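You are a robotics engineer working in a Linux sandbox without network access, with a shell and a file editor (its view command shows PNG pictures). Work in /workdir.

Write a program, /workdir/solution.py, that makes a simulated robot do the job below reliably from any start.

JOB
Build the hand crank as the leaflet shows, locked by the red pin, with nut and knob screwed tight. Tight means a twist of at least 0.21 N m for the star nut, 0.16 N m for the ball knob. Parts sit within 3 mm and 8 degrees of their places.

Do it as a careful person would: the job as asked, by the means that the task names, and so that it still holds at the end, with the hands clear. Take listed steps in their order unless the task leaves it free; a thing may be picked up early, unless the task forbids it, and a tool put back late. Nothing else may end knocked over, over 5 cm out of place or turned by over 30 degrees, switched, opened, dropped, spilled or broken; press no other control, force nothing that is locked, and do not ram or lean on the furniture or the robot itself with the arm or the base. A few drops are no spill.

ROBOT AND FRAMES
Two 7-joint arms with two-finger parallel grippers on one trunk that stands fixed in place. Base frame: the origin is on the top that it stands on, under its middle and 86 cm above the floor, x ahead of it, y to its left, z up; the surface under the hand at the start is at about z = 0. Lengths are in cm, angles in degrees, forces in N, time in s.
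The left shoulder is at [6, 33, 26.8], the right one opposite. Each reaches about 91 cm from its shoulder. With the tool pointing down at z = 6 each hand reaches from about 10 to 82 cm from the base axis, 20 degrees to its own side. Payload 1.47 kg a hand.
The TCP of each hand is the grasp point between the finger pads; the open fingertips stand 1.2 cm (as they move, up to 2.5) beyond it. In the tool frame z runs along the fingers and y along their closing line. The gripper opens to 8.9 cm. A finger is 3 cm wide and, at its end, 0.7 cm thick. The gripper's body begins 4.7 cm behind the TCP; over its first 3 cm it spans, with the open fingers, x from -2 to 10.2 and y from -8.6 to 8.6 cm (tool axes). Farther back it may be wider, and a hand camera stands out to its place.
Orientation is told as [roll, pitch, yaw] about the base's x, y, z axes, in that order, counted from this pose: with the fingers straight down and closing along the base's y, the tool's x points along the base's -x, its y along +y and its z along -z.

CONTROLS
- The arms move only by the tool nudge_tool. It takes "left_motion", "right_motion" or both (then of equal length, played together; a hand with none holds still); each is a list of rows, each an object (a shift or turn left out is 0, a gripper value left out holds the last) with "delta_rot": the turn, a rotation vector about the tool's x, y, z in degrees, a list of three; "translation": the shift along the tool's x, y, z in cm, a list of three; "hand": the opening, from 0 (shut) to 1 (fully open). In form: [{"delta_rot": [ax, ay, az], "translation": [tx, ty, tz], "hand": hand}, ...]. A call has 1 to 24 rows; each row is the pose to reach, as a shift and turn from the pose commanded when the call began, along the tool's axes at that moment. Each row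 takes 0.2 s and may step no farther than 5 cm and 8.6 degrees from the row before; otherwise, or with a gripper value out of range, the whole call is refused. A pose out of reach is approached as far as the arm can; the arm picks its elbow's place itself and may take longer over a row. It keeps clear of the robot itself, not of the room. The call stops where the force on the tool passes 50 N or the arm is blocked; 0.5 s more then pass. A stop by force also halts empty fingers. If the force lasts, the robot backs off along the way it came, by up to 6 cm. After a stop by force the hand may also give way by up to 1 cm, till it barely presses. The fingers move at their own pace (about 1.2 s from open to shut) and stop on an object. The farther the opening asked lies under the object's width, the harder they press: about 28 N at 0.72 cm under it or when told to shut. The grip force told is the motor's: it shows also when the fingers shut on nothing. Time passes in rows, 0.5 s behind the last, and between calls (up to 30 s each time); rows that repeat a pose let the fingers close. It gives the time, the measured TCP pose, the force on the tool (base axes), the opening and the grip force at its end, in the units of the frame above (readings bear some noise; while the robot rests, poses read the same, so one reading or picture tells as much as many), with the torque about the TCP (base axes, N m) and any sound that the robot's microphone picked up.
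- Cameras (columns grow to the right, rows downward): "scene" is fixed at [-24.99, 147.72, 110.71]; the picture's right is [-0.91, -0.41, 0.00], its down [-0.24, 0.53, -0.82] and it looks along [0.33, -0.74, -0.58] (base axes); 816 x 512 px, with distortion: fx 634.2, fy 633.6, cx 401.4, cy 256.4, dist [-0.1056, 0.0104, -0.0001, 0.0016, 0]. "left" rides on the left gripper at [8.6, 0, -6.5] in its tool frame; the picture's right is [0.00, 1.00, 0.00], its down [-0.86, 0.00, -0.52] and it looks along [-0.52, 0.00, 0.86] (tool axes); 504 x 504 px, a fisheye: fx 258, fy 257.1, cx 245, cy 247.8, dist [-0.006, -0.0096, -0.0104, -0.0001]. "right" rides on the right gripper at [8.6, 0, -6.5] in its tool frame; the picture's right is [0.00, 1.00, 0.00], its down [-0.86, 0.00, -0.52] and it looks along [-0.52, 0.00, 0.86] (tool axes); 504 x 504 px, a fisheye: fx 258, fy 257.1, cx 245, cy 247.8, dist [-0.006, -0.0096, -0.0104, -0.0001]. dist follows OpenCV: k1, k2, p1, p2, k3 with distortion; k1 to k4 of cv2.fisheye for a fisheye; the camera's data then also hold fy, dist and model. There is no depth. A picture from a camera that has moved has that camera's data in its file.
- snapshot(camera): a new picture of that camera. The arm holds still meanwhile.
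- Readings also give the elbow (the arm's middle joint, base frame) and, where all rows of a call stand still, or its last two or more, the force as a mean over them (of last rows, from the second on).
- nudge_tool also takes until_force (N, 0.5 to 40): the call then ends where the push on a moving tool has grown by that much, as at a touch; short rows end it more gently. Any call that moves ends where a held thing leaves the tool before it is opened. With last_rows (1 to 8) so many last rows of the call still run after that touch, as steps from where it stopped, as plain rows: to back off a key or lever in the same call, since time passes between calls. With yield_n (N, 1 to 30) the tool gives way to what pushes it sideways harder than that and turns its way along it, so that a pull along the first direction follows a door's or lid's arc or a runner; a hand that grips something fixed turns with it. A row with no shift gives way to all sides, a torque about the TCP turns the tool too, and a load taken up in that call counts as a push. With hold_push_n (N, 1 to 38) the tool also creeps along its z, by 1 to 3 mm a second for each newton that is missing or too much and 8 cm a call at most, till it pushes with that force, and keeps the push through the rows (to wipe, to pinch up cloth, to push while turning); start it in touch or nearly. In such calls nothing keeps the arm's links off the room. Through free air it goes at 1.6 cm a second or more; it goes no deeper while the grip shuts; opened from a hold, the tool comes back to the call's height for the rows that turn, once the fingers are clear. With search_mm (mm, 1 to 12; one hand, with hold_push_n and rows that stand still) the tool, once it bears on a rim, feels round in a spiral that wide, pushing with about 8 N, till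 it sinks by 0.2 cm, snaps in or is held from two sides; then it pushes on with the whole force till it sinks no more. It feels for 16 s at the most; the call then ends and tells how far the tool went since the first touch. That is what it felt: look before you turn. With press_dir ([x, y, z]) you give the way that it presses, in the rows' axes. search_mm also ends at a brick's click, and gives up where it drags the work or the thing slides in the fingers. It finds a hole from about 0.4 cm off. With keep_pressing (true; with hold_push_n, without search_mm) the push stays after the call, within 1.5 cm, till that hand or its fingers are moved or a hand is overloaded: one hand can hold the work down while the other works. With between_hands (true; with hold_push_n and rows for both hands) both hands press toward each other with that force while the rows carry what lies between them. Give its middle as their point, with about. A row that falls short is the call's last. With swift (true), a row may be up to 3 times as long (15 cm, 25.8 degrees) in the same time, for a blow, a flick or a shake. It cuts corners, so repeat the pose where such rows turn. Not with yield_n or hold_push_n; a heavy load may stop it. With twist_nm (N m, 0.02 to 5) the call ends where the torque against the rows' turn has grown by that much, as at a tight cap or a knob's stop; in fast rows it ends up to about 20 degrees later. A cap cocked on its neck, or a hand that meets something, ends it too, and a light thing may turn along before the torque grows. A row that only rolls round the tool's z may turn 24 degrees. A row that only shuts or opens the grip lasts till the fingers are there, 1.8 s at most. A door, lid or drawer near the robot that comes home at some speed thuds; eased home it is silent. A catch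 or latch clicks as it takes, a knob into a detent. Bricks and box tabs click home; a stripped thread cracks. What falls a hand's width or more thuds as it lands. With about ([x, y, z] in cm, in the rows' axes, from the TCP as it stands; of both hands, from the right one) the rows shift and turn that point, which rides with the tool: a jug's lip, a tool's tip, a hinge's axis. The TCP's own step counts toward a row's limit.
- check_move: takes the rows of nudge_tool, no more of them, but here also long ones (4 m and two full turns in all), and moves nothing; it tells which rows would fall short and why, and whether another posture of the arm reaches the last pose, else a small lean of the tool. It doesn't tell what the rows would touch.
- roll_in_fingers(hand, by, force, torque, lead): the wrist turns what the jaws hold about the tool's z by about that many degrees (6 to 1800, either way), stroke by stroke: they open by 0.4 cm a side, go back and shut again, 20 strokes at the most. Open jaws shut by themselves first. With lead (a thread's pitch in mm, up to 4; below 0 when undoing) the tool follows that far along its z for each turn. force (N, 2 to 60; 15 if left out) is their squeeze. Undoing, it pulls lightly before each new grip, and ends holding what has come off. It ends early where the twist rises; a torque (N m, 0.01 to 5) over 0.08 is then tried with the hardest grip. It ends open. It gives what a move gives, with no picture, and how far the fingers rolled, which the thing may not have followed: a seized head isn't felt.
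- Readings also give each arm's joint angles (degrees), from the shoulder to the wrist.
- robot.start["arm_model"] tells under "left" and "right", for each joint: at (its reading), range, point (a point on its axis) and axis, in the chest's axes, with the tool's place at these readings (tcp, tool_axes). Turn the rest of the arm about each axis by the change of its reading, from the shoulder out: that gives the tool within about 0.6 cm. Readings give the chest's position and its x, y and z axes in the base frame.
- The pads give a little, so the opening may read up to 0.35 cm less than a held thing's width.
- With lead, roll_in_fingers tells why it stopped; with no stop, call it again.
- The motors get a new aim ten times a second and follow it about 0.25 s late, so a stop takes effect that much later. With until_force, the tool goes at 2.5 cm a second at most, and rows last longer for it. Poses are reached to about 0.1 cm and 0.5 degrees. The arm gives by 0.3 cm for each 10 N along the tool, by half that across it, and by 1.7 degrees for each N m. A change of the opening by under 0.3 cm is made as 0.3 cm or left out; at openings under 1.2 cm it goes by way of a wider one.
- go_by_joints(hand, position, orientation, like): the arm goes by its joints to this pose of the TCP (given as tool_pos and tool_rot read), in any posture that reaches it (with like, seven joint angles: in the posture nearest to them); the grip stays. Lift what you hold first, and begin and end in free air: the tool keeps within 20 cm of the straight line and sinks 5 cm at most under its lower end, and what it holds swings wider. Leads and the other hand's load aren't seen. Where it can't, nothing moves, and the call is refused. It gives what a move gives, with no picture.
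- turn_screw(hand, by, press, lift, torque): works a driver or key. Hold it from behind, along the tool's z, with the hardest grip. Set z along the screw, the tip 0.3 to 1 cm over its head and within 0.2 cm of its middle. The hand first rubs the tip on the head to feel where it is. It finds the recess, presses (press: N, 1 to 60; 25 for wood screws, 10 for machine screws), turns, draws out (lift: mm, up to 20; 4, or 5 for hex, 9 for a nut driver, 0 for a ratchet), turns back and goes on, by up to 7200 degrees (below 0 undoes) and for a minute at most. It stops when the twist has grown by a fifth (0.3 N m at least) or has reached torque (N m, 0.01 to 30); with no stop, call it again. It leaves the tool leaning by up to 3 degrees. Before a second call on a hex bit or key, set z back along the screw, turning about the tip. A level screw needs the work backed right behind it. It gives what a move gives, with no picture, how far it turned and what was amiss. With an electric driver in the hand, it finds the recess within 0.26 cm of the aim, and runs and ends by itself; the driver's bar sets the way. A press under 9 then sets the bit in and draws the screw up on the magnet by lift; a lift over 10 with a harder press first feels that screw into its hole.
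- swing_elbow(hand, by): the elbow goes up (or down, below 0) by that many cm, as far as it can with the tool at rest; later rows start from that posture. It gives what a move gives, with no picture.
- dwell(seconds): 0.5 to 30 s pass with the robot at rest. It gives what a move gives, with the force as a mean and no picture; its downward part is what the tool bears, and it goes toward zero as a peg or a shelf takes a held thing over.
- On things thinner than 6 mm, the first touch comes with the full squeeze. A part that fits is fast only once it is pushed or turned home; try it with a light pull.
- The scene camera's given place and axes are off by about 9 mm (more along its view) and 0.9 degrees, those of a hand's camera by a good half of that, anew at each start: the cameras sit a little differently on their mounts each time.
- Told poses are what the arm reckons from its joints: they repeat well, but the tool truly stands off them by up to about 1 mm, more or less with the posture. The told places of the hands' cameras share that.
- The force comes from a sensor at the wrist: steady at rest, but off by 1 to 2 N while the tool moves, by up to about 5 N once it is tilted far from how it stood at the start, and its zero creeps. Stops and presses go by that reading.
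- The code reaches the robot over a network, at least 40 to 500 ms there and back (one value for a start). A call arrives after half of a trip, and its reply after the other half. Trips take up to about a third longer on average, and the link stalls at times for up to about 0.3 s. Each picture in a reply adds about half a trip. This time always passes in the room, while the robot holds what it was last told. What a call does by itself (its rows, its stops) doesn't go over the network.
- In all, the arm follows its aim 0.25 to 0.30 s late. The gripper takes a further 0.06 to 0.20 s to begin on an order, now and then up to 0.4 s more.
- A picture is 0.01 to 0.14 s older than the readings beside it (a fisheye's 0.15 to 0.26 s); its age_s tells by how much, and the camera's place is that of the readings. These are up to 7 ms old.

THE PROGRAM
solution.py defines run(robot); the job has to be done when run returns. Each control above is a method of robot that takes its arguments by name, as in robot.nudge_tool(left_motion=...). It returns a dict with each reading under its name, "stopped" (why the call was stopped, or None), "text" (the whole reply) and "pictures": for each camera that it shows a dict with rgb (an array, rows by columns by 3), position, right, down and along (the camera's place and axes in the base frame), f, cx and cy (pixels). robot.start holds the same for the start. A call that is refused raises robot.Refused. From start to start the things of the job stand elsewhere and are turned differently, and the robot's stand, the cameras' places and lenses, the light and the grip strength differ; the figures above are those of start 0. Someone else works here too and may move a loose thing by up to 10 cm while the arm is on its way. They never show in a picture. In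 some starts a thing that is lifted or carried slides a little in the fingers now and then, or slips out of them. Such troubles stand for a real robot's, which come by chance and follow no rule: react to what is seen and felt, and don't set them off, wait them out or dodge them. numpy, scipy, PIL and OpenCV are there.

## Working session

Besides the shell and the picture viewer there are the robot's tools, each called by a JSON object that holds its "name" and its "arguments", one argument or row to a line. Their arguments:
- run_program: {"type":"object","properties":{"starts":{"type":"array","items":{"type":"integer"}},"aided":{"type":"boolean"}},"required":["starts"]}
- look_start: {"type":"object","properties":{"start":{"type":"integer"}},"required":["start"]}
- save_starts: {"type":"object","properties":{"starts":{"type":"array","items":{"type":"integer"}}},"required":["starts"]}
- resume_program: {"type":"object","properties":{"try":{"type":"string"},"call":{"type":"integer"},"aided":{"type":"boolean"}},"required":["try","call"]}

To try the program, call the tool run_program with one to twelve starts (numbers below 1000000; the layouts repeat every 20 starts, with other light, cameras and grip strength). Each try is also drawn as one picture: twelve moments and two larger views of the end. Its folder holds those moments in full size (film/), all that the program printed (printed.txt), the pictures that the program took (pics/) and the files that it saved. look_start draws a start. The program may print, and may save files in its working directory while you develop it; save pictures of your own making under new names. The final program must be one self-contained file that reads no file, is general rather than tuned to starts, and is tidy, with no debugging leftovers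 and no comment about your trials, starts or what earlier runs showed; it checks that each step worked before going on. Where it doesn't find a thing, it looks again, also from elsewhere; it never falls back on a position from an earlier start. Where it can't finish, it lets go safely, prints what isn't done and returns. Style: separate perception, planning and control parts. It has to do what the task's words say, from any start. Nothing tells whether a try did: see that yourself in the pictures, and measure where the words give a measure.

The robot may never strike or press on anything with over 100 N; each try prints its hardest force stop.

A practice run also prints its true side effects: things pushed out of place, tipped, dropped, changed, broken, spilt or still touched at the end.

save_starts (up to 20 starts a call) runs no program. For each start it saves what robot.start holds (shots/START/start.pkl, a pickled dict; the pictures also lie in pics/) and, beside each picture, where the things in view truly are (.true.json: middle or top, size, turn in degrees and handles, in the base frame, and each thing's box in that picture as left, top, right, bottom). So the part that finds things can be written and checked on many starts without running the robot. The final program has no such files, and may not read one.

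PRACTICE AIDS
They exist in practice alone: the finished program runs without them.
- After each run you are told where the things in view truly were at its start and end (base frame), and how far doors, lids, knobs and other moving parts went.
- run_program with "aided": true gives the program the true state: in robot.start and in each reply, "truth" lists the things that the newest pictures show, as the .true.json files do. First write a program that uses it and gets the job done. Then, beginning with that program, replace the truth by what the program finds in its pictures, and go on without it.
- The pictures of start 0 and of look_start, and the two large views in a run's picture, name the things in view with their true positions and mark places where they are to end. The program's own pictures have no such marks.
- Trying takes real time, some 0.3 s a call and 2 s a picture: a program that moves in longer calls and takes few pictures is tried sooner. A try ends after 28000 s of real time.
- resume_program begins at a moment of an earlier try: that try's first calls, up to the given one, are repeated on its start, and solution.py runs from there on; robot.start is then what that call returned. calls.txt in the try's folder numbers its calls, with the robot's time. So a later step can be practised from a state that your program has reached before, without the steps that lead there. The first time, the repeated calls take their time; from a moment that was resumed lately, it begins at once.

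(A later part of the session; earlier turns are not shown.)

```bash
cd /workdir/dev/src; cat f_builder.py
```

```text
@dataclass
class Load:
    """A part in the fingers."""
    part: Part
    origin: Pose        # where it was picked up
    hold: Pose          # its pose in the tool's frame
    seen: Pose          # that pose as one picture alone shows it; a change in this tells of a slide


class Builder:
    """Fits the parts one after another, and checks each before it goes on."""

    ATTEMPTS = 10
    STRAIGHT = 2.5      # a part is pressed or screwed only in fingers that lean less than this from its axis

    def __init__(self, robot):
        self.robot, self.hand = robot, Hand(robot, "left")
        self.fitter = Fitter(self.hand)
        self.scene = self.planner = self.load = None
        self.dropped = set()

    # Looking

    def look(self):
        view = View(self.hand.picture(), self.hand.pose, self.hand.gap)
        if self.scene:
            self.scene.correct([view])
        return view

    def look_from(self, poses):
        self.rise()
        self.hand.open(FULL_GAP)
        views = []
        for pose in poses:
            self.hand.move(pose)
            views.append(self.look())
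        return views

    def survey(self):
        """Clears the view, calibrates the camera, and finds the mount and the parts."""
        Hand(self.robot, "right").move(PARKED)
        self.hand.move(lookouts(LOOKOUTS[0])[0].at_height(28))
        views = self.look_from(lookouts(LOOKOUTS[0]))
        try:
            self.scene = Scene(views)
        except Trouble:
            views += self.look_from(lookouts(LOOKOUTS[1]))
            self.scene = Scene(views)
        self.planner = Planner(self.scene, self.hand.shoulder, self.hand.reaches)
        self.scene.set_board(self.feel_board(), views)
        for part in LEAFLET_ORDER:
            self.scene.locate(part, views)

    def feel_board(self):
        """The board's height, from a touch on the mount's bar."""
        hand, mount = self.hand, self.scene.mount
        hand.open(1.0)
        spot = Pose(mount.at([9.8, 0, BAR_TOP + finger_length(1.0)]), tool_axes(mount.yaw))
        self.travel(spot.shifted(UP * 1.4))
        if not hand.feel(spot.shifted(-UP * 1.4), 0.06, 2.0):
            raise Trouble("the mount was not felt where it was seen")
        return hand.pose.p[2] - finger_length(hand.gap) - BAR_TOP

    def inspect(self, part):
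        """Looks at a part's seat. True if the part is on it, or on the way down to it."""
        scene = self.scene
        views = self.look_from(seat_lookouts(seat_pose(part, scene.poses), scene.mount))
        if not scene.track_mount(views):
            raise Trouble("the mount is not where it was")
        if ARM in scene.fitted and not scene.track_arm(views):
            raise Trouble("the crank arm is not seen on the spindle")
        return scene.inspect(part, views)

    def search(self, part):
        """Looks for a part at its seat, then all round; other parts that have moved are found anew too."""
        scene = self.scene
        if part in self.dropped and self.inspect(part):
            return
        for group in LOOKOUTS:
            views = self.look_from(lookouts(group))
            scene.track_mount(views)
            for other in LEAFLET_ORDER[LEAFLET_ORDER.index(part) + 1:]:
                if other not in scene.fitted and not (other in scene.poses and scene.confirm(other, views)):
                    scene.locate(other, views)
            if scene.locate(part, views, part in self.dropped):
                return
        raise Trouble("it is nowhere to be seen")

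    # Moving parts about

    def rise(self):
        if self.scene:
            self.hand.move(overpass(self.hand.aim, self.hand.aim, self.scene.board, self.load_points())[0], 1.5)

    def load_points(self):
        return [self.load.hold.at(self.load.part.solid.skin)] if self.load else []

    def travel(self, goal):
        """Goes up, over the work, and carefully down to the goal."""
        hand = self.hand
        up, over = overpass(hand.aim, goal, self.scene.board, self.load_points())
        hand.move(up, 1.5)
        hand.move(over, 2.5)
        if over.p[2] > goal.p[2] + 0.01 and hand.feel(goal, 1.0, 6.0):
            raise Trouble("something is in the hand's way")
        hand.settle(goal)

    def pick(self, part, plan):
        """Grips a part as planned, after a last look at it from close by."""
        hand, scene, gap = self.hand, self.scene, part.width + OPEN_BY
        scene.poses[part], grasp = plan.origin, plan.origin @ plan.hold.inverse()
        lift = plan.origin.at(part.solid.skin)[:, 2].max() + 1.0 - grasp.at(finger_corners(gap))[:, 2].min()
        hand.open(gap)
        self.travel(grasp.shifted(UP * lift))
        if not scene.on_seat(part, plan.origin) and not scene.confirm(part, [self.look()]):
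            raise Trouble("it is no longer where it was")
        grasp = scene.poses[part] @ plan.hold.inverse()
        hand.settle(grasp.shifted(UP * lift))
        if hand.feel(grasp, 0.25, 4.0):
            if hand.pose.p[2] > grasp.p[2] + 0.3:
                raise Trouble("the fingers met something beside it")
            grasp = grasp.at_height(hand.pose.p[2] + 0.1)
        hand.settle(grasp)
        hand.shut()
        if abs(hand.gap - part.width) > 0.4:
            hand.open(gap)
            raise Trouble("the fingers missed it")
        view = self.look()
        scene.poses[part] = view.tool @ squared(part, view.tool.inverse() @ scene.poses[part])
        scene.confirm(part, [view], 0.2)
        origin = scene.poses.pop(part)
        hold = squared(part, view.tool.inverse() @ origin)
        self.load = Load(part, origin, hold, scene.in_hand(part, hold, view)[0])
        self.dropped.add(part)

    def check_hold(self, view):
        """Follows a slide of the part in the fingers."""
        load = self.load
        if abs(self.hand.gap - load.part.width) > 0.6:
            raise Slipped("it is no longer in the fingers")
        seen, match = self.scene.in_hand(load.part, load.seen, view, slid=True)
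        if match < 0.5:
            raise Trouble("it is not seen in the fingers as it should be")
        if np.linalg.norm(seen.p - load.seen.p) > 0.13 or angle_between(seen.axis, load.seen.axis) > 3.5:
            load.hold, load.seen = squared(load.part, seen @ load.seen.inverse() @ load.hold), seen

    def release(self):
        part, hold, self.load = self.load.part, self.load.hold, None
        self.scene.poses[part] = self.hand.pose @ hold
        self.hand.open(part.width + 1.2)
        self.rise()

    def put_down(self, goal):
        tool = goal @ self.load.hold.inverse()
        self.travel(tool.shifted(UP * (2.0 + SHANK * (self.load.part is PIN))))
        self.hand.feel(tool.shifted(-UP * 0.8), 0.2)
        self.release()

    def free_hand(self):
        """Leaves a held part on its way down to its seat, or else where it came from, and draws back."""
        hand, load = self.hand, self.load
        if load and self.scene.on_seat(load.part, hand.pose @ load.hold):
            self.release()
        elif load:
            try:
                self.put_down(load.origin)
            except Slipped:
                self.load = None
            except Trouble:
                hand.feel(hand.aim.at_height(self.scene.board), 0.5)
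                self.release()
        self.rise()

    # Fitting

    def aim(self, spin):
        """Brings the held part over its seat, as a picture shows both; gives the part's goal."""
        scene, load = self.scene, self.load

        def over(height):
            return seat_pose(load.part, scene.poses) @ spin @ Pose(UP * (load.part.entry + height)) @ load.hold.inverse()

        self.travel(over(1.6))
        view = self.look()
        self.check_hold(view)
        held = (load.part.solid, view.tool @ load.hold)
        scene.track_mount([view], held)
        if load.part in (PIN, KNOB):
            scene.track_arm([view], held)
        self.hand.settle(over(1.6))
        self.hand.settle(over(0.5))
        return seat_pose(load.part, scene.poses) @ spin

    def height_over(self, goal):
        return ((self.hand.pose @ self.load.hold).p - goal.p) @ goal.axis

    def lower(self, goal):
        """Feels the held part down towards its goal, and round any rim on the way. True once it is on."""
        hand, part, hold = self.hand, self.load.part, self.load.hold
        for searches in range(4):
            hand.feel(hand.aim.shifted(-goal.axis * (max(self.height_over(goal) - part.thread, 0) + 0.5)), 0.12)
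            height = self.height_over(goal)
            fingers_bear = part is STEEL and hold_lean(hold) > 8 and height < 1.0
            if height < max(part.thread + part.slack, part.rim - 0.15) or fingers_bear or searches == 3:
                break
            self.fitter.find_hole(hold, goal)
        return self.height_over(goal) < part.entry - 0.25

    def press(self, goal, zero):
        """Presses the held part home; the sprocket with the fingertips on its shoulder."""
        hand, load = self.hand, self.load
        if load.part is SPROCKET:
            hand.open(SPROCKET.width + 0.5)
            hand.settle(Pose(hand.pose.p, (goal @ load.hold.inverse()).R))
            zero = hand.force
            hand.feel(hand.aim.shifted(-UP * (self.height_over(goal) + 0.8)), 0.08, 2.0)
            hand.shut()
            load.hold = Pose([0, 0, finger_length(SPROCKET.width) + SPROCKET_SHOULDER], load.hold.R)
        tool = goal @ load.hold.inverse()
        self.fitter.press_home(tool.R, 3.0, zero, tool.p[2])

    def screw(self):
        """Screws the held part down. True if it then holds its torque."""
        part = self.load.part
        self.fitter.screw_down(part, self.hand.pose)
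        return self.fitter.tighten(part) > 0.9 * part.twist

    def attempt(self, part):
        """One go at a part from where it is. True if it then sits in its place, and tight if it is screwed."""
        hand, scene = self.hand, self.scene
        if part not in scene.poses:
            self.search(part)
        begun = scene.on_seat(part, scene.poses[part])
        if begun and scene.at_home(part) and not part.twist:
            return True
        plan = self.planner.to_seat(part, hand.aim)
        if not plan:
            self.rearrange(part)
            return False
        spin = seat_pose(part, scene.poses).inverse() @ plan.goal
        self.pick(part, plan)
        goal = plan.goal
        if begun and not (part.pressed or part.twist):
            hand.settle(goal.shifted(UP * (self.height_over(goal) + 0.4)) @ self.load.hold.inverse())
        for tries in range(3):
            if tries or not begun:
                goal = self.aim(spin)
            zero = hand.force
            if self.lower(goal):
                break
        else:
            raise Trouble("it does not go on")
        straight, tight = hold_lean(self.load.hold) < self.STRAIGHT, not part.twist
        if straight and part.pressed and part.slack < self.height_over(goal) < part.rim:
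            self.press(goal, zero)
        if straight and part.twist:
            tight = self.screw()
        felt = not part.twist and abs(self.height_over(goal)) < 0.22
        self.release()
        if not self.inspect(part):
            raise Trouble("it is not seen on its seat")
        return tight and scene.at_home(part, felt)

    def rearrange(self, part):
        """Sets a part down so that it is easier to take to its seat."""
        plan = self.planner.to_better_rest(part, self.hand.aim)
        if not plan:
            raise Trouble("it can't be gripped where it lies")
        self.pick(part, plan)
        self.put_down(plan.goal)
        del self.scene.poses[part]

    def install(self, part):
        for _ in range(self.ATTEMPTS):
            try:
                if self.attempt(part):
                    return
            except Trouble as trouble:
                print(f"{part.name}: {trouble}")
                if isinstance(trouble, Slipped):
                    self.load = None
                self.free_hand()
                self.scene.poses.pop(part, None)
        raise Trouble(f"the {part.name} could not be fitted")

    def align_arm(self):
        """Centres the crank arm over the red hole by closing the fingers on its bar. True if it had to."""
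        hand, scene = self.hand, self.scene
        for tries in range(16):
            off = wrap(scene.poses[ARM].yaw - scene.mount.yaw)
            if abs(off) < (0.8 if tries < 2 else 1.6):
                return tries > 0
            step = np.clip(off, -12, 12)
            bar = scene.poses[ARM].turned(UP * -step)
            hand.open(4.0 + 0.36 * abs(step))
            self.travel(Pose(bar.at([9.3, 0, 0.2 + finger_length(1.9)]), tool_axes(bar.yaw)))
            hand.open(1.8)
            hand.open(4.0)
            self.inspect(ARM)
        raise Trouble("the crank arm could not be turned over the red hole")

    def build(self):
        self.survey()
        for part in LEAFLET_ORDER:
            turned = part in (STEEL, PIN) and self.align_arm()
            self.install(part)
            self.scene.fitted.append(part)
            if part is PIN and turned:
                self.install(NUT)
        if not (self.inspect(PIN) and self.scene.at_home(PIN)):
            self.install(PIN)

    def finish(self):
        """Lets go, takes the hand away, and tells what is left undone."""
        try:
            if self.scene:
                self.free_hand()
                self.look_from(lookouts(LOOKOUTS[0])[1:2])
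        except (Trouble, self.robot.Refused) as trouble:
            print(f"The hand could not be taken away: {trouble}")
        undone = [part.name for part in LEAFLET_ORDER if not (self.scene and part in self.scene.fitted)]
        print("Not fitted: " + ", ".join(undone) if undone else "The crank is built, locked and screwed tight.")


def run(robot):
    builder = Builder(robot)
    try:
        builder.build()
    except (Trouble, robot.Refused) as trouble:
        print(f"Stopped: {trouble}")
    finally:
        builder.finish()
```

```bash
cd /workdir/dev/src; cat c_perception.py
```

```text
# =============================================================================
# Perception
# =============================================================================

# Each colour is a stroke in the plane of log(red / green) and log(blue / green), counted from the
# colour of the wood: its two ends, its width, and the range of its log brightness.
COLOURS = {
    "blue": ((-0.62, 0.76), (-0.33, 0.55), 0.16, (-2.0, 1.0)),
    "grey": ((-0.26, 0.29), (-0.15, 0.17), 0.08, (-0.8, 2.0)),
    "black": ((-0.22, 0.28), (-0.08, 0.05), 0.12, (-4.0, -0.45)),
    "red": ((0.35, 0.2), (0.9, 0.05), 0.16, (-2.0, 1.0)),
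    "orange": ((0.28, -0.03), (0.55, -0.75), 0.1, (-2.0, 1.0)),
    "bronze": ((0.15, -0.19), (0.28, -0.42), 0.07, (-0.8, 1.0)),
    "brass": ((0.01, -0.29), (0.15, -1.1), 0.12, (-2.0, 1.5)),
}


class View:
    """A picture of the hand's fisheye camera, with the hand's pose and opening at that time."""

    def __init__(self, picture, tool, gap):
        self.rgb, self.tool, self.gap = picture["rgb"], tool, gap
        self.told = Pose(picture["position"], np.stack([picture["right"], picture["down"], picture["along"]], 1))
        self.camera = self.told
        self.focal, self.middle = np.array([picture["f"], picture["fy"]]), np.array([picture["cx"], picture["cy"]])
        self.bulge = np.r_[picture["dist"][3::-1], 1.0]
        light = self.rgb.astype(np.float32)
        self.tone = cv2.GaussianBlur(light / np.median(light[100:300, 130:370]), (0, 0), 0.6)
        logs = np.log(cv2.GaussianBlur(light, (0, 0), 1.0) + 4)
        logs -= np.median(logs[60:280, 130:370].reshape(-1, 3), 0)
        self.hue, self.brightness = logs[..., ::2] - logs[..., 1:2], logs.mean(-1)
        self.likenesses = {}

    def likeness(self, colour):
        """How much each pixel looks like the colour, from 0 to 1."""
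        if colour not in self.likenesses:
            first, last, width, (darkest, brightest) = COLOURS[colour]
            stroke, hue = np.subtract(last, first), self.hue - first
            off = np.linalg.norm(hue - np.clip(hue @ stroke / (stroke @ stroke), 0, 1)[..., None] * stroke, axis=-1)
            lit = np.clip(np.minimum(self.brightness - darkest, brightest - self.brightness) / 0.3 + 0.5, 0, 1)
            self.likenesses[colour] = np.float32(np.clip(2 - off / width / 0.75, 0, 1) * lit)
        return self.likenesses[colour]

    def unhidden(self):
        """1 in the pixels that show the room, 0 in those that show the hand or nothing."""
        pixels = np.stack(np.meshgrid(*(np.arange(2, size, 4) for size in self.rgb.shape[1::-1])), -1)
        seen = self.shows(self.camera.at(self.rays(pixels.reshape(-1, 2)) * 30)).reshape(pixels.shape[:2])
        return cv2.resize(cv2.erode(np.float32(seen), np.ones((3, 3))), self.rgb.shape[1::-1])

    def project(self, points):
        local = (points - self.camera.p) @ self.camera.R
        radius = np.hypot(local[..., 0], local[..., 1]) + 1e-9
        angle = np.minimum(np.arctan2(radius, local[..., 2]), 1.3)
        return self.middle + self.focal * local[..., :2] * (angle * np.polyval(self.bulge, angle ** 2) / radius)[..., None]

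    def rays(self, pixels):
        """Unit rays through the pixels, in the camera's own axes."""
        plane = (pixels - self.middle) / self.focal
        bent = angle = np.linalg.norm(plane, axis=-1, keepdims=True) + 1e-9
        for _ in range(6):
            angle = bent / np.polyval(self.bulge, angle ** 2)
        return np.concatenate([plane / bent * np.sin(angle), np.cos(angle)], -1)

    def sample(self, image, pixels):
        """The image at an array of pixels."""
        rows = pixels.reshape(-1, pixels.shape[-2], 2).astype(np.float32)
        return cv2.remap(image, rows, None, cv2.INTER_LINEAR).reshape(pixels.shape[:-1] + image.shape[2:])

    def shows(self, points, things=()):
        """Which points lie in the picture, hidden neither by the hand nor by things (solid, pose)."""
        pixels = self.project(points)
        seen = ((np.linalg.norm(pixels - self.middle, axis=1) < 260) & (pixels.min(1) > 6)
                & (pixels < np.array(self.rgb.shape[1::-1]) - 7).all(1))
        tool = self.tool.inverse()
        eye, ends = tool.at(self.camera.p), tool.at(points)
        lengths = np.linalg.norm(ends - eye, axis=1)
        path = eye + unit(ends - eye)[:, None] * np.minimum(np.arange(4, 15, 0.35), lengths[:, None])[..., None]
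        seen &= (np.minimum(finger_distance(path, self.gap), palm_distance(path)) > 0).all(1)
        back = unit(self.camera.p - points)
        for solid, pose in things:
            offset = pose.at(solid.centre) - points
            near = np.flatnonzero(seen & (np.linalg.norm(np.cross(offset, back), axis=1) < solid.reach))
            middle = (offset[near] * back[near]).sum(1, keepdims=True)
            steps = np.maximum(middle + np.arange(-solid.reach, solid.reach, 0.2), 0.05)
            path = pose.inverse().at(points[near, None] + back[near, None] * steps[..., None])
            seen[near] = (solid.stuff(path) == BORE).all(1)
        return seen


def calibrate(views, height):
    """The pose of the camera in its told frame, from surface marks seen at different turns of the hand.

    Turns about the upright tool can't tell how high the camera sits; that is left to a touch.
    """
    sift, matcher, marks, pairs = cv2.SIFT_create(contrastThreshold=0.008), cv2.BFMatcher(), [], []
    span = np.arange(-26, 26, 1 / 12)
    for view in views:
        under = (view.camera.p + view.tool.p)[:2] / 2
        ground = np.stack([*np.meshgrid(span + under[0], span + under[1]), np.full((len(span),) * 2, height)], -1)
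        plan = cv2.cvtColor(view.sample(view.rgb, view.project(ground)), cv2.COLOR_RGB2GRAY)
        keys, traits = sift.detectAndCompute(plan, None)
        spots = np.c_[np.array([key.pt for key in keys]) / 12 + span[0] + under, np.full(len(keys), height)]
        clear = view.shows(spots)
        marks.append((spots[clear], traits[clear], view.rays(view.project(spots[clear]))))
    for (i, a), (j, b) in itertools.combinations(enumerate(marks), 2):
        for best, second in matcher.knnMatch(a[1], b[1], k=2):
            if (best.distance < 0.7 * second.distance
                    and np.linalg.norm(a[0][best.queryIdx] - b[0][best.trainIdx]) < 4):
                pairs.append([i, j, *a[2][best.queryIdx], *b[2][best.trainIdx]])
    if len(pairs) < 60:
        raise Trouble("too few marks were seen to calibrate the hand camera")
    pairs = np.array(pairs)
    first, second = pairs[:, :2].T.astype(int)

    pixels_per_cm = views[0].focal[0] / np.mean([view.told.p[2] - height for view in views])

    level = (views[0].told.R.T @ views[0].tool.R)[:, :2]

    def misses(x):
        cameras = [view.told @ Pose(level @ x[:2], turn(x[2:])) for view in views]
        places, axes = np.array([c.p for c in cameras]), np.array([c.R for c in cameras])
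        a = np.einsum("nij,nj->ni", axes[first], pairs[:, 2:5])
        b = np.einsum("nij,nj->ni", axes[second], pairs[:, 5:8])
        apart = ((places[second] - places[first]) * unit(np.cross(a, b))).sum(1)
        return np.r_[apart * pixels_per_cm, x / 0.5]

    x = least_squares(misses, np.zeros(5), loss="cauchy", f_scale=0.7).x
    return Pose(level @ x[:2], turn(x[2:]))


class Outline:
    """A part's visible edges in some views, matched to the edges in the pictures."""

    CLEAR_EDGE = 0.09       # change of tone per pixel that counts as a full edge

    def __init__(self, part, pose, views, others=(), axes=np.eye(3)):
        solid, self.pivot, self.axes, self.samples = part.solid, UP * part.grip, axes, []
        for view in views:
            rows = solid.contours(pose.inverse().at(view.camera.p))
            rows = rows[np.unique(view.project(pose.at(rows[:, 0])) // 1.6 @ [1, 1000], return_index=True)[1]]
            rows = rows[view.shows(pose.at(rows[:, 0] + 0.14 * rows[:, 2]), [(solid, pose), *others])]
            if len(rows) >= 12:
                self.samples.append((view, rows[:, 0], rows[:, 1]))

    def displaced(self, pose, change):
        """The pose shifted along the axes, and turned about them at the part's grip."""
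        return pose.turned(self.axes @ change[3:], pose.at(self.pivot)).shifted(self.axes @ change[:3])

    def profiles(self, pose, reach):
        """Edge strength across each sample in half pixels, and how the sample moves with the pose."""
        offsets = np.arange(-reach - 0.5, reach + 0.6, 0.5)
        strengths, motions = [], []
        for view, points, tangents in self.samples:
            pixels = view.project(pose.at(points))
            along = unit(view.project(pose.at(points + 0.02 * tangents)) - pixels)
            across = along[:, ::-1] * [1, -1]
            lines = pixels[:, None] + across[:, None] * offsets[:, None]
            tone = sum(view.sample(view.tone, lines + along[:, None] * side) for side in (-1, 0, 1)) / 3
            slope = (tone[:, 2:] - tone[:, :-2]) / (tone.mean((1, 2), keepdims=True) + 0.25)
            grey = slope.mean(-1, keepdims=True)
            strengths.append(np.sqrt(grey[..., 0] ** 2 + 2 * ((slope - grey) ** 2).sum(-1)))
            motions.append(np.stack([((view.project(self.displaced(pose, step).at(points)) - pixels) * across).sum(1)
                                     for step in np.eye(6) * 0.01], 1) / 0.01)
        return offsets[1:-1], np.vstack(strengths), np.vstack(motions)

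    def slide(self, pose, spread):
        """The best of many poses within the spread."""
        offsets, strength, motion = self.profiles(pose, 14)
        gain = cv2.GaussianBlur(np.minimum(strength / self.CLEAR_EDGE, 1), (9, 1), 1.8)
        gain -= gain.mean(1, keepdims=True)
        pick = slice(None, None, len(gain) // 400 + 1)
        gain, motion = gain[pick], motion[pick]
        random, best = np.random.default_rng(0), np.zeros(6)
        for scale in (1.0, 0.4):
            trials = best + random.normal(size=(1200, 6)) * spread * scale * random.random((1200, 1)) ** 0.3
            trials[0] = best
            columns = np.clip(np.round((trials @ motion.T - offsets[0]) * 2).astype(int), 0, len(offsets) - 1)
            merit = gain[np.arange(len(gain)), columns].mean(1)
            best = trials[np.argmax(merit - 0.008 * ((trials / (spread + 1e-9)) ** 2).sum(1))]
        return self.displaced(pose, best)

    def snap(self, pose, start, spread, width):
        """One least-squares step towards the edges within about width pixels, held to start by the spread."""
        offsets, strength, motion = self.profiles(pose, 4)
        inner = strength[:, 1:-1]
        peaks = (inner >= strength[:, :-2]) & (inner > strength[:, 2:])
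        merit = peaks * np.sqrt(inner / self.CLEAR_EDGE) * np.exp(-0.5 * (offsets[1:-1] / width) ** 2)
        rows, column = np.arange(len(merit)), merit.argmax(1)
        left, top, right = (strength[rows, column + step] for step in range(3))
        misses = offsets[column + 1] + np.clip(0.25 * (right - left) / (2 * top - left - right + 1e-9), -0.25, 0.25)
        weights = np.minimum(top / self.CLEAR_EDGE, 1) ** 2 * (merit[rows, column] > 0)
        drift = np.ravel([pose.at(self.pivot) - start.at(self.pivot), turn_vector(pose.R @ start.R.T)] @ self.axes)
        stiffness, change = 1 / (spread + 1e-4) ** 2, np.zeros(6)
        for _ in range(4):
            weighted = motion.T * weights / (1 + ((misses - motion @ change) / (0.5 * width)) ** 2) * 0.5
            change = np.linalg.solve(weighted @ motion + np.diag(stiffness), weighted @ misses - stiffness * drift)
        return self.displaced(pose, change)

    def matches(self, pose):
        """How well each sample lies on an edge, from 0 to 1: one that stands out, and at its crest."""
        offsets, strength, _ = self.profiles(pose, 4)
        on, crest = (strength[:, np.abs(offsets) <= reach].max(1) for reach in (0.5, 2.0))
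        height = (on - np.percentile(strength, 30, axis=1)) / self.CLEAR_EDGE
        return np.clip(height / 0.6, 0, 1) * np.clip(2.5 * on / (crest + 1e-9) - 1.25, 0, 1)


def fit(part, start, views, spread, others=(), axes=np.eye(3)):
    """The pose near start whose edges match the pictures best, and that match.

    The spread tells how far the part may shift along and turn about the three axes.
    """
    spread = np.array(spread, float)
    outline = Outline(part, start, views, others, axes)
    if not outline.samples:
        return start, 0.0
    pose = outline.slide(start, spread)
    outline = Outline(part, pose, views, others, axes)
    if not outline.samples:
        return start, 0.0
    for width in (2.5, 2.0, 1.5, 1.2, 1.0):
        pose = outline.snap(pose, start, spread, width)
    return pose, float(outline.matches(pose).mean())


def colour_match(part, poses, views, stuffs=(MAIN,)):
    """For each pose, the share of the part that has the right colour in the pictures."""
    shares = []
    for stuff in stuffs:
        colour = {MAIN: part.colour, METAL: "grey", DARK: "black"}[stuff]
        points = np.array([pose.at(part.solid.cores[stuff]) for pose in poses])
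        right = seen = 0.0
        for view in views:
            pixels = view.project(points)
            unhidden = view.sample(view.unhidden, pixels)
            right, seen = right + (view.sample(view.likeness(colour), pixels) * unhidden).sum(1), seen + unhidden.sum(1)
        shares.append(right / (seen + 5))
    return np.average(shares, 0, [part.solid.bulk[stuff] for stuff in stuffs])


def colour_spots(part, views, low, high, count):
    """The places in a box at which several views show a patch of the part's colour and size."""
    grid = np.stack(np.meshgrid(*(np.arange(a, b, 0.5) for a, b in zip(low, high)), indexing="ij"), -1)
    votes = voters = 0.0
    for view in views:
        pixels, ranges = view.project(grid), np.linalg.norm(grid - view.camera.p, axis=-1)
        likeness, sizes = view.likeness(part.colour) * view.unhidden, view.focal[0] * part.patch / ranges
        weight, patch = view.sample(view.unhidden, pixels) * np.minimum(30 / ranges, 1) ** 2, 0.0
        for size in 4 * 1.5 ** np.arange(7):
            share = np.maximum(1 - np.abs(np.log(sizes / size)) / math.log(1.5), 0)
            if share.any():
                inner, outer = (cv2.GaussianBlur(likeness, (0, 0), size * scale) for scale in (0.6, 1.4))
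                patch = patch + share * view.sample(inner - outer, pixels)
        votes, voters = votes + weight * patch, voters + weight
    merit, spots = votes / (voters + 1.0), []
    while len(spots) < count and merit.max() > 0.04:
        spots.append(grid.reshape(-1, 3)[merit.argmax()])
        merit[np.linalg.norm((grid - spots[-1]) * [1, 1, 0.4], axis=-1) < 2.0] = 0
    return spots


def colour_climb(part, pose, views):
    """The pose nearby, at the same tilt, at which the part's colours match best."""
    random, centre = np.random.default_rng(0), part.solid.centre
    for scale in (1.0, 0.6, 0.3):
        steps = random.normal(size=(80, 4)) * [0.5, 0.5, 0.2, 5.0] * scale
        trials = [pose] + [pose.turned(UP * step[3], pose.at(centre)).shifted(step[:3]) for step in steps]
        pose = trials[np.argmax(colour_match(part, trials, views, list(part.solid.cores)))]
    return pose


def attitudes(part, fallen):
    """The turns at which the part may stand, or lie after a fall."""
    if not fallen:
        return [turn(UP * yaw) for yaw in np.arange(0, part.period or 1, 10)]
    spins = np.arange(0, part.period, 15) if 0 < part.period < 360 else [0]
    return [turn(UP * yaw) @ turn(EY * pitch) @ turn(EX * roll) @ turn(UP * spin)
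            for roll, pitch in part.fallen for yaw in np.arange(0, 360, 15) for spin in spins]


def leeway(part, shift, lift, lean, spin):
    """A spread for a fit; an upright round part has no spin to tell."""
    return [shift, shift, lift, lean, lean, spin if part.period or lean > 6 else 0.0]


class Scene:
    """What is known of the work: the poses of the mount and the parts, kept up from pictures."""

    SURE = 0.55

    def __init__(self, views):
        self.mounting = calibrate(views, BOARD_THICKNESS)
        self.poses, self.stands, self.fitted = {}, [], []
        self.correct(views)
        level = BOARD_THICKNESS + BAR_TOP
        mount, sure = self._find(MOUNT, views, [10, -20, level - 1.5], [55, 70, level + 1.6])
        if sure < self.SURE:
            raise Trouble("the mount was not seen")
        self.poses[MOUNT] = mount

    @property
    def mount(self):
        return self.poses[MOUNT]

    @property
    def board(self):
        return self.mount.p[2]

    def correct(self, views):
        for view in views:
            view.camera = view.told @ self.mounting

    def set_board(self, height, views):
        """Takes the felt height of the board; what the pictures got wrong is the camera's height."""
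        self.mounting = self.mounting.shifted(views[0].told.R.T @ UP * (height - self.board))
        self.correct(views)
        self.poses[MOUNT] = self.mount.at_height(height)
        self.track_mount(views)
        self.stands.append((MOUNT.stand, self.mount))

    def things(self, *without):
        """All that stands about, as (solid, pose)."""
        return [(part.solid, pose) for part, pose in self.poses.items() if part not in without] + self.stands

    def on_seat(self, part, pose):
        """Whether the part, so posed, is on its way down to its seat."""
        offset = seat_pose(part, self.poses).inverse().at(pose.p)
        return np.hypot(*offset[:2]) < 0.6 and -0.6 < offset[2] < part.entry - 0.2 and pose.tilt < 25

    def at_home(self, part, felt=False):
        """Whether the part was last seen sitting in its place; a touch that felt it there tells its height best."""
        seat, pose = seat_pose(part, self.poses), self.poses[part]
        offset = seat.inverse().at(pose.p)
        return (np.hypot(*offset[:2]) < (0.13 if part is STEEL else 0.25) and abs(offset[2]) < (0.5 if felt else 0.25)
                and angle_between(pose.axis, seat.axis) < 7)

    def track_mount(self, views, *load):
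        """Follows the mount, which has some play in its frame, and with it all that is on it."""
        for shift in (0.15, 0.6):
            pose, match = fit(MOUNT, self.mount, views, leeway(MOUNT, shift, 0, 0, 4 * shift),
                              [*self.things(MOUNT), *load])
            if match > 0.65:
                change = pose @ self.mount.inverse()
                self.poses.update({part: change @ self.poses[part] for part in [MOUNT, *self.fitted]})
                return True
        return False

    def track_arm(self, views, *load):
        """Follows the crank arm as it turns on the spindle."""
        others, last = [*self.things(ARM), *load], self.poses[ARM]
        hub = Pose([*self.mount.p[:2], last.p[2]], last.R)
        for turns in ([0], np.arange(-180, 180, 8)):
            poses = [hub.turned(UP * yaw) for yaw in turns]
            start = poses[np.argmax(colour_match(ARM, poses, views))]
            pose, match = fit(ARM, start, views, leeway(ARM, 0.04, 0.04, 1.0, 4.0), others)
            if match > 0.65:
                self.poses[ARM] = pose
                return True
        return False

    def confirm(self, part, views, shift=0.3):
        """Fits a part anew where it was last seen. False if it is no longer there."""
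        last = self.poses[part]
        free = last.tilt > 0.1
        pose, edges = fit(part, last, views, leeway(part, shift, 0.03 * free, 3.0 * free, 4.0), self.things(part))
        if self._judge(part, pose, edges, views) < self.SURE:
            return False
        self.poses[part] = pose
        return True

    def inspect(self, part, views):
        """Looks for a part on its seat or on the way down to it. False if it is not there."""
        seat, others = seat_pose(part, self.poses), self.things(part)
        spins = np.arange(0, part.period, 20) if part is NUT else [0]
        fits = [fit(part, seat @ Pose.upright(UP * height, spin), views, leeway(part, 0.1, 0.3, 3.0, 8.0), others)
                for height in np.arange(0, part.entry, 0.6) for spin in spins]
        pose, edges = max(fits, key=lambda found: found[1])
        pose, edges = fit(part, pose, views, leeway(part, 0.1, 0.2, 3.0, 3.0), others)
        if self._judge(part, pose, edges, views) < self.SURE:
            return False
        if part is not ARM and angle_between(pose.axis, seat.axis) < 6:
            pose = Pose(pose.p, align(pose.axis, seat.axis) @ pose.R)
        if part in (BRONZE, STEEL) and pose.p[2] < seat.p[2] + 0.45:
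            pose = pose.at_height(seat.p[2])    # a washer's two rims look alike, so its height is told no finer
        self.poses[part] = pose
        return True

    def locate(self, part, views, dropped=False):
        """Looks for a loose part on and round the board. False if it is not seen."""
        self.poses.pop(part, None)
        corners = self.mount.at([[x, y, 0] for x, _ in BOARD_CORNERS for _, y in BOARD_CORNERS])
        low, high = corners.min(0) - [8, 12, 0], corners.max(0) + [2, 12, 0]
        spot = part.spots[0][1]
        found = [self._find(part, views, low + UP * (spot - 0.5), high + UP * (spot + part.raised + 0.6))]
        if dropped or found[0][1] < 0.75:
            found += [self._find(part, views, low - UP * BOARD_THICKNESS, high + UP * (spot + 5), fallen)
                      for fallen in (False, True)]
        pose, sure = max(found, key=lambda pair: pair[1] + 0.04 * (pair[0].tilt < 0.1))
        if sure < self.SURE:
            return False
        self.poses[part] = pose
        if not any(stand is part.stand for stand, _ in self.stands):
            self.stands += self._standing(part, pose)
        return True

    def in_hand(self, part, hold, view, slid=False):
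        """The part's pose in the tool's frame as one picture shows it, and how well that matches."""
        spread, others = [0.3, 0.08, 0.3, 1.0, 5.0, 3.0 if part.period else 0.0], self.things(part)
        changes = [(0, 0, 0)] + [(0.6, 0, 0), (-0.6, 0, 0), (0, 0.6, 0), (0, 0, 14), (0, 0, -14)] * slid
        fits = [fit(part, view.tool @ hold.turned(EY * swing, hold.at(UP * part.grip)).shifted([x, 0, z]),
                    [view], spread, others, view.tool.R) for x, z, swing in changes]
        pose, match = max(fits, key=lambda found: found[1] + 0.06 * (found is fits[0]))
        return view.tool.inverse() @ pose, match

    def _standing(self, part, pose):
        """The part's stand as a list of (solid, pose), if the part is posed as on that."""
        on_stand = part.raised and pose.tilt < 0.1 and abs(pose.p[2] - self.board - part.raised) < 0.35
        return [(part.stand, Pose(pose.p, self.mount.R))] if on_stand else []

    def _judge(self, part, pose, edges, views):
        """How sure it is that the part lies so: by its edges, its colour and the board under it."""
        sure = edges * min(colour_match(part, [pose], views)[0] / 0.35, 1)
        return sure * (0.7 if part is not MOUNT and self._over_floor(part, pose) < -0.3 else 1)

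    def _over_floor(self, part, pose):
        points = pose.at(part.solid.skin)
        return (points[:, 2] - floor_under(points, self.mount)).min()

    def _rested(self, part, pose):
        """The pose let down or raised onto the part's stand or the floor, if it is near to that."""
        if self._standing(part, pose):
            return pose.at_height(self.board + part.raised)
        gap = self._over_floor(part, pose)
        return pose.shifted(-UP * gap) if abs(gap) < 0.35 else pose

    def _find(self, part, views, low, high, fallen=False):
        """The part's likeliest pose within a box, and how sure that is."""
        best, turns, others = (Pose(), 0.0), attitudes(part, fallen), self.things(part)
        for place in colour_spots(part, views, low, high, 4):
            near = sorted((view for view in views if view.shows(place[None])[0]),
                          key=lambda view: np.linalg.norm(view.camera.p - place))[:4]
            if len(near) < 2:
                continue
            poses = [Pose(place - axes @ [x, 0, z], axes) for axes in turns for x, z in part.spots]
            ranking = np.argsort(-colour_match(part, poses, near, list(part.solid.cores)))
            for index in ranking[:16 if fallen else 3]:
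                pose = colour_climb(part, poses[index], near) if part is ARM else poses[index]
                pose, _ = fit(part, pose, near, leeway(part, 0.4, 0.4, 10.0 * fallen, 8.0), others)
                stand = [] if part is MOUNT else self._standing(part, pose)
                pose, edges = fit(part, pose, near, leeway(part, 0.2, 0.2, 8.0 * fallen, 4.0), others + stand)
                sure = self._judge(part, pose, edges, near)
                if sure > best[1]:
                    best = (pose if part is MOUNT else self._rested(part, pose), sure)
        return best
```

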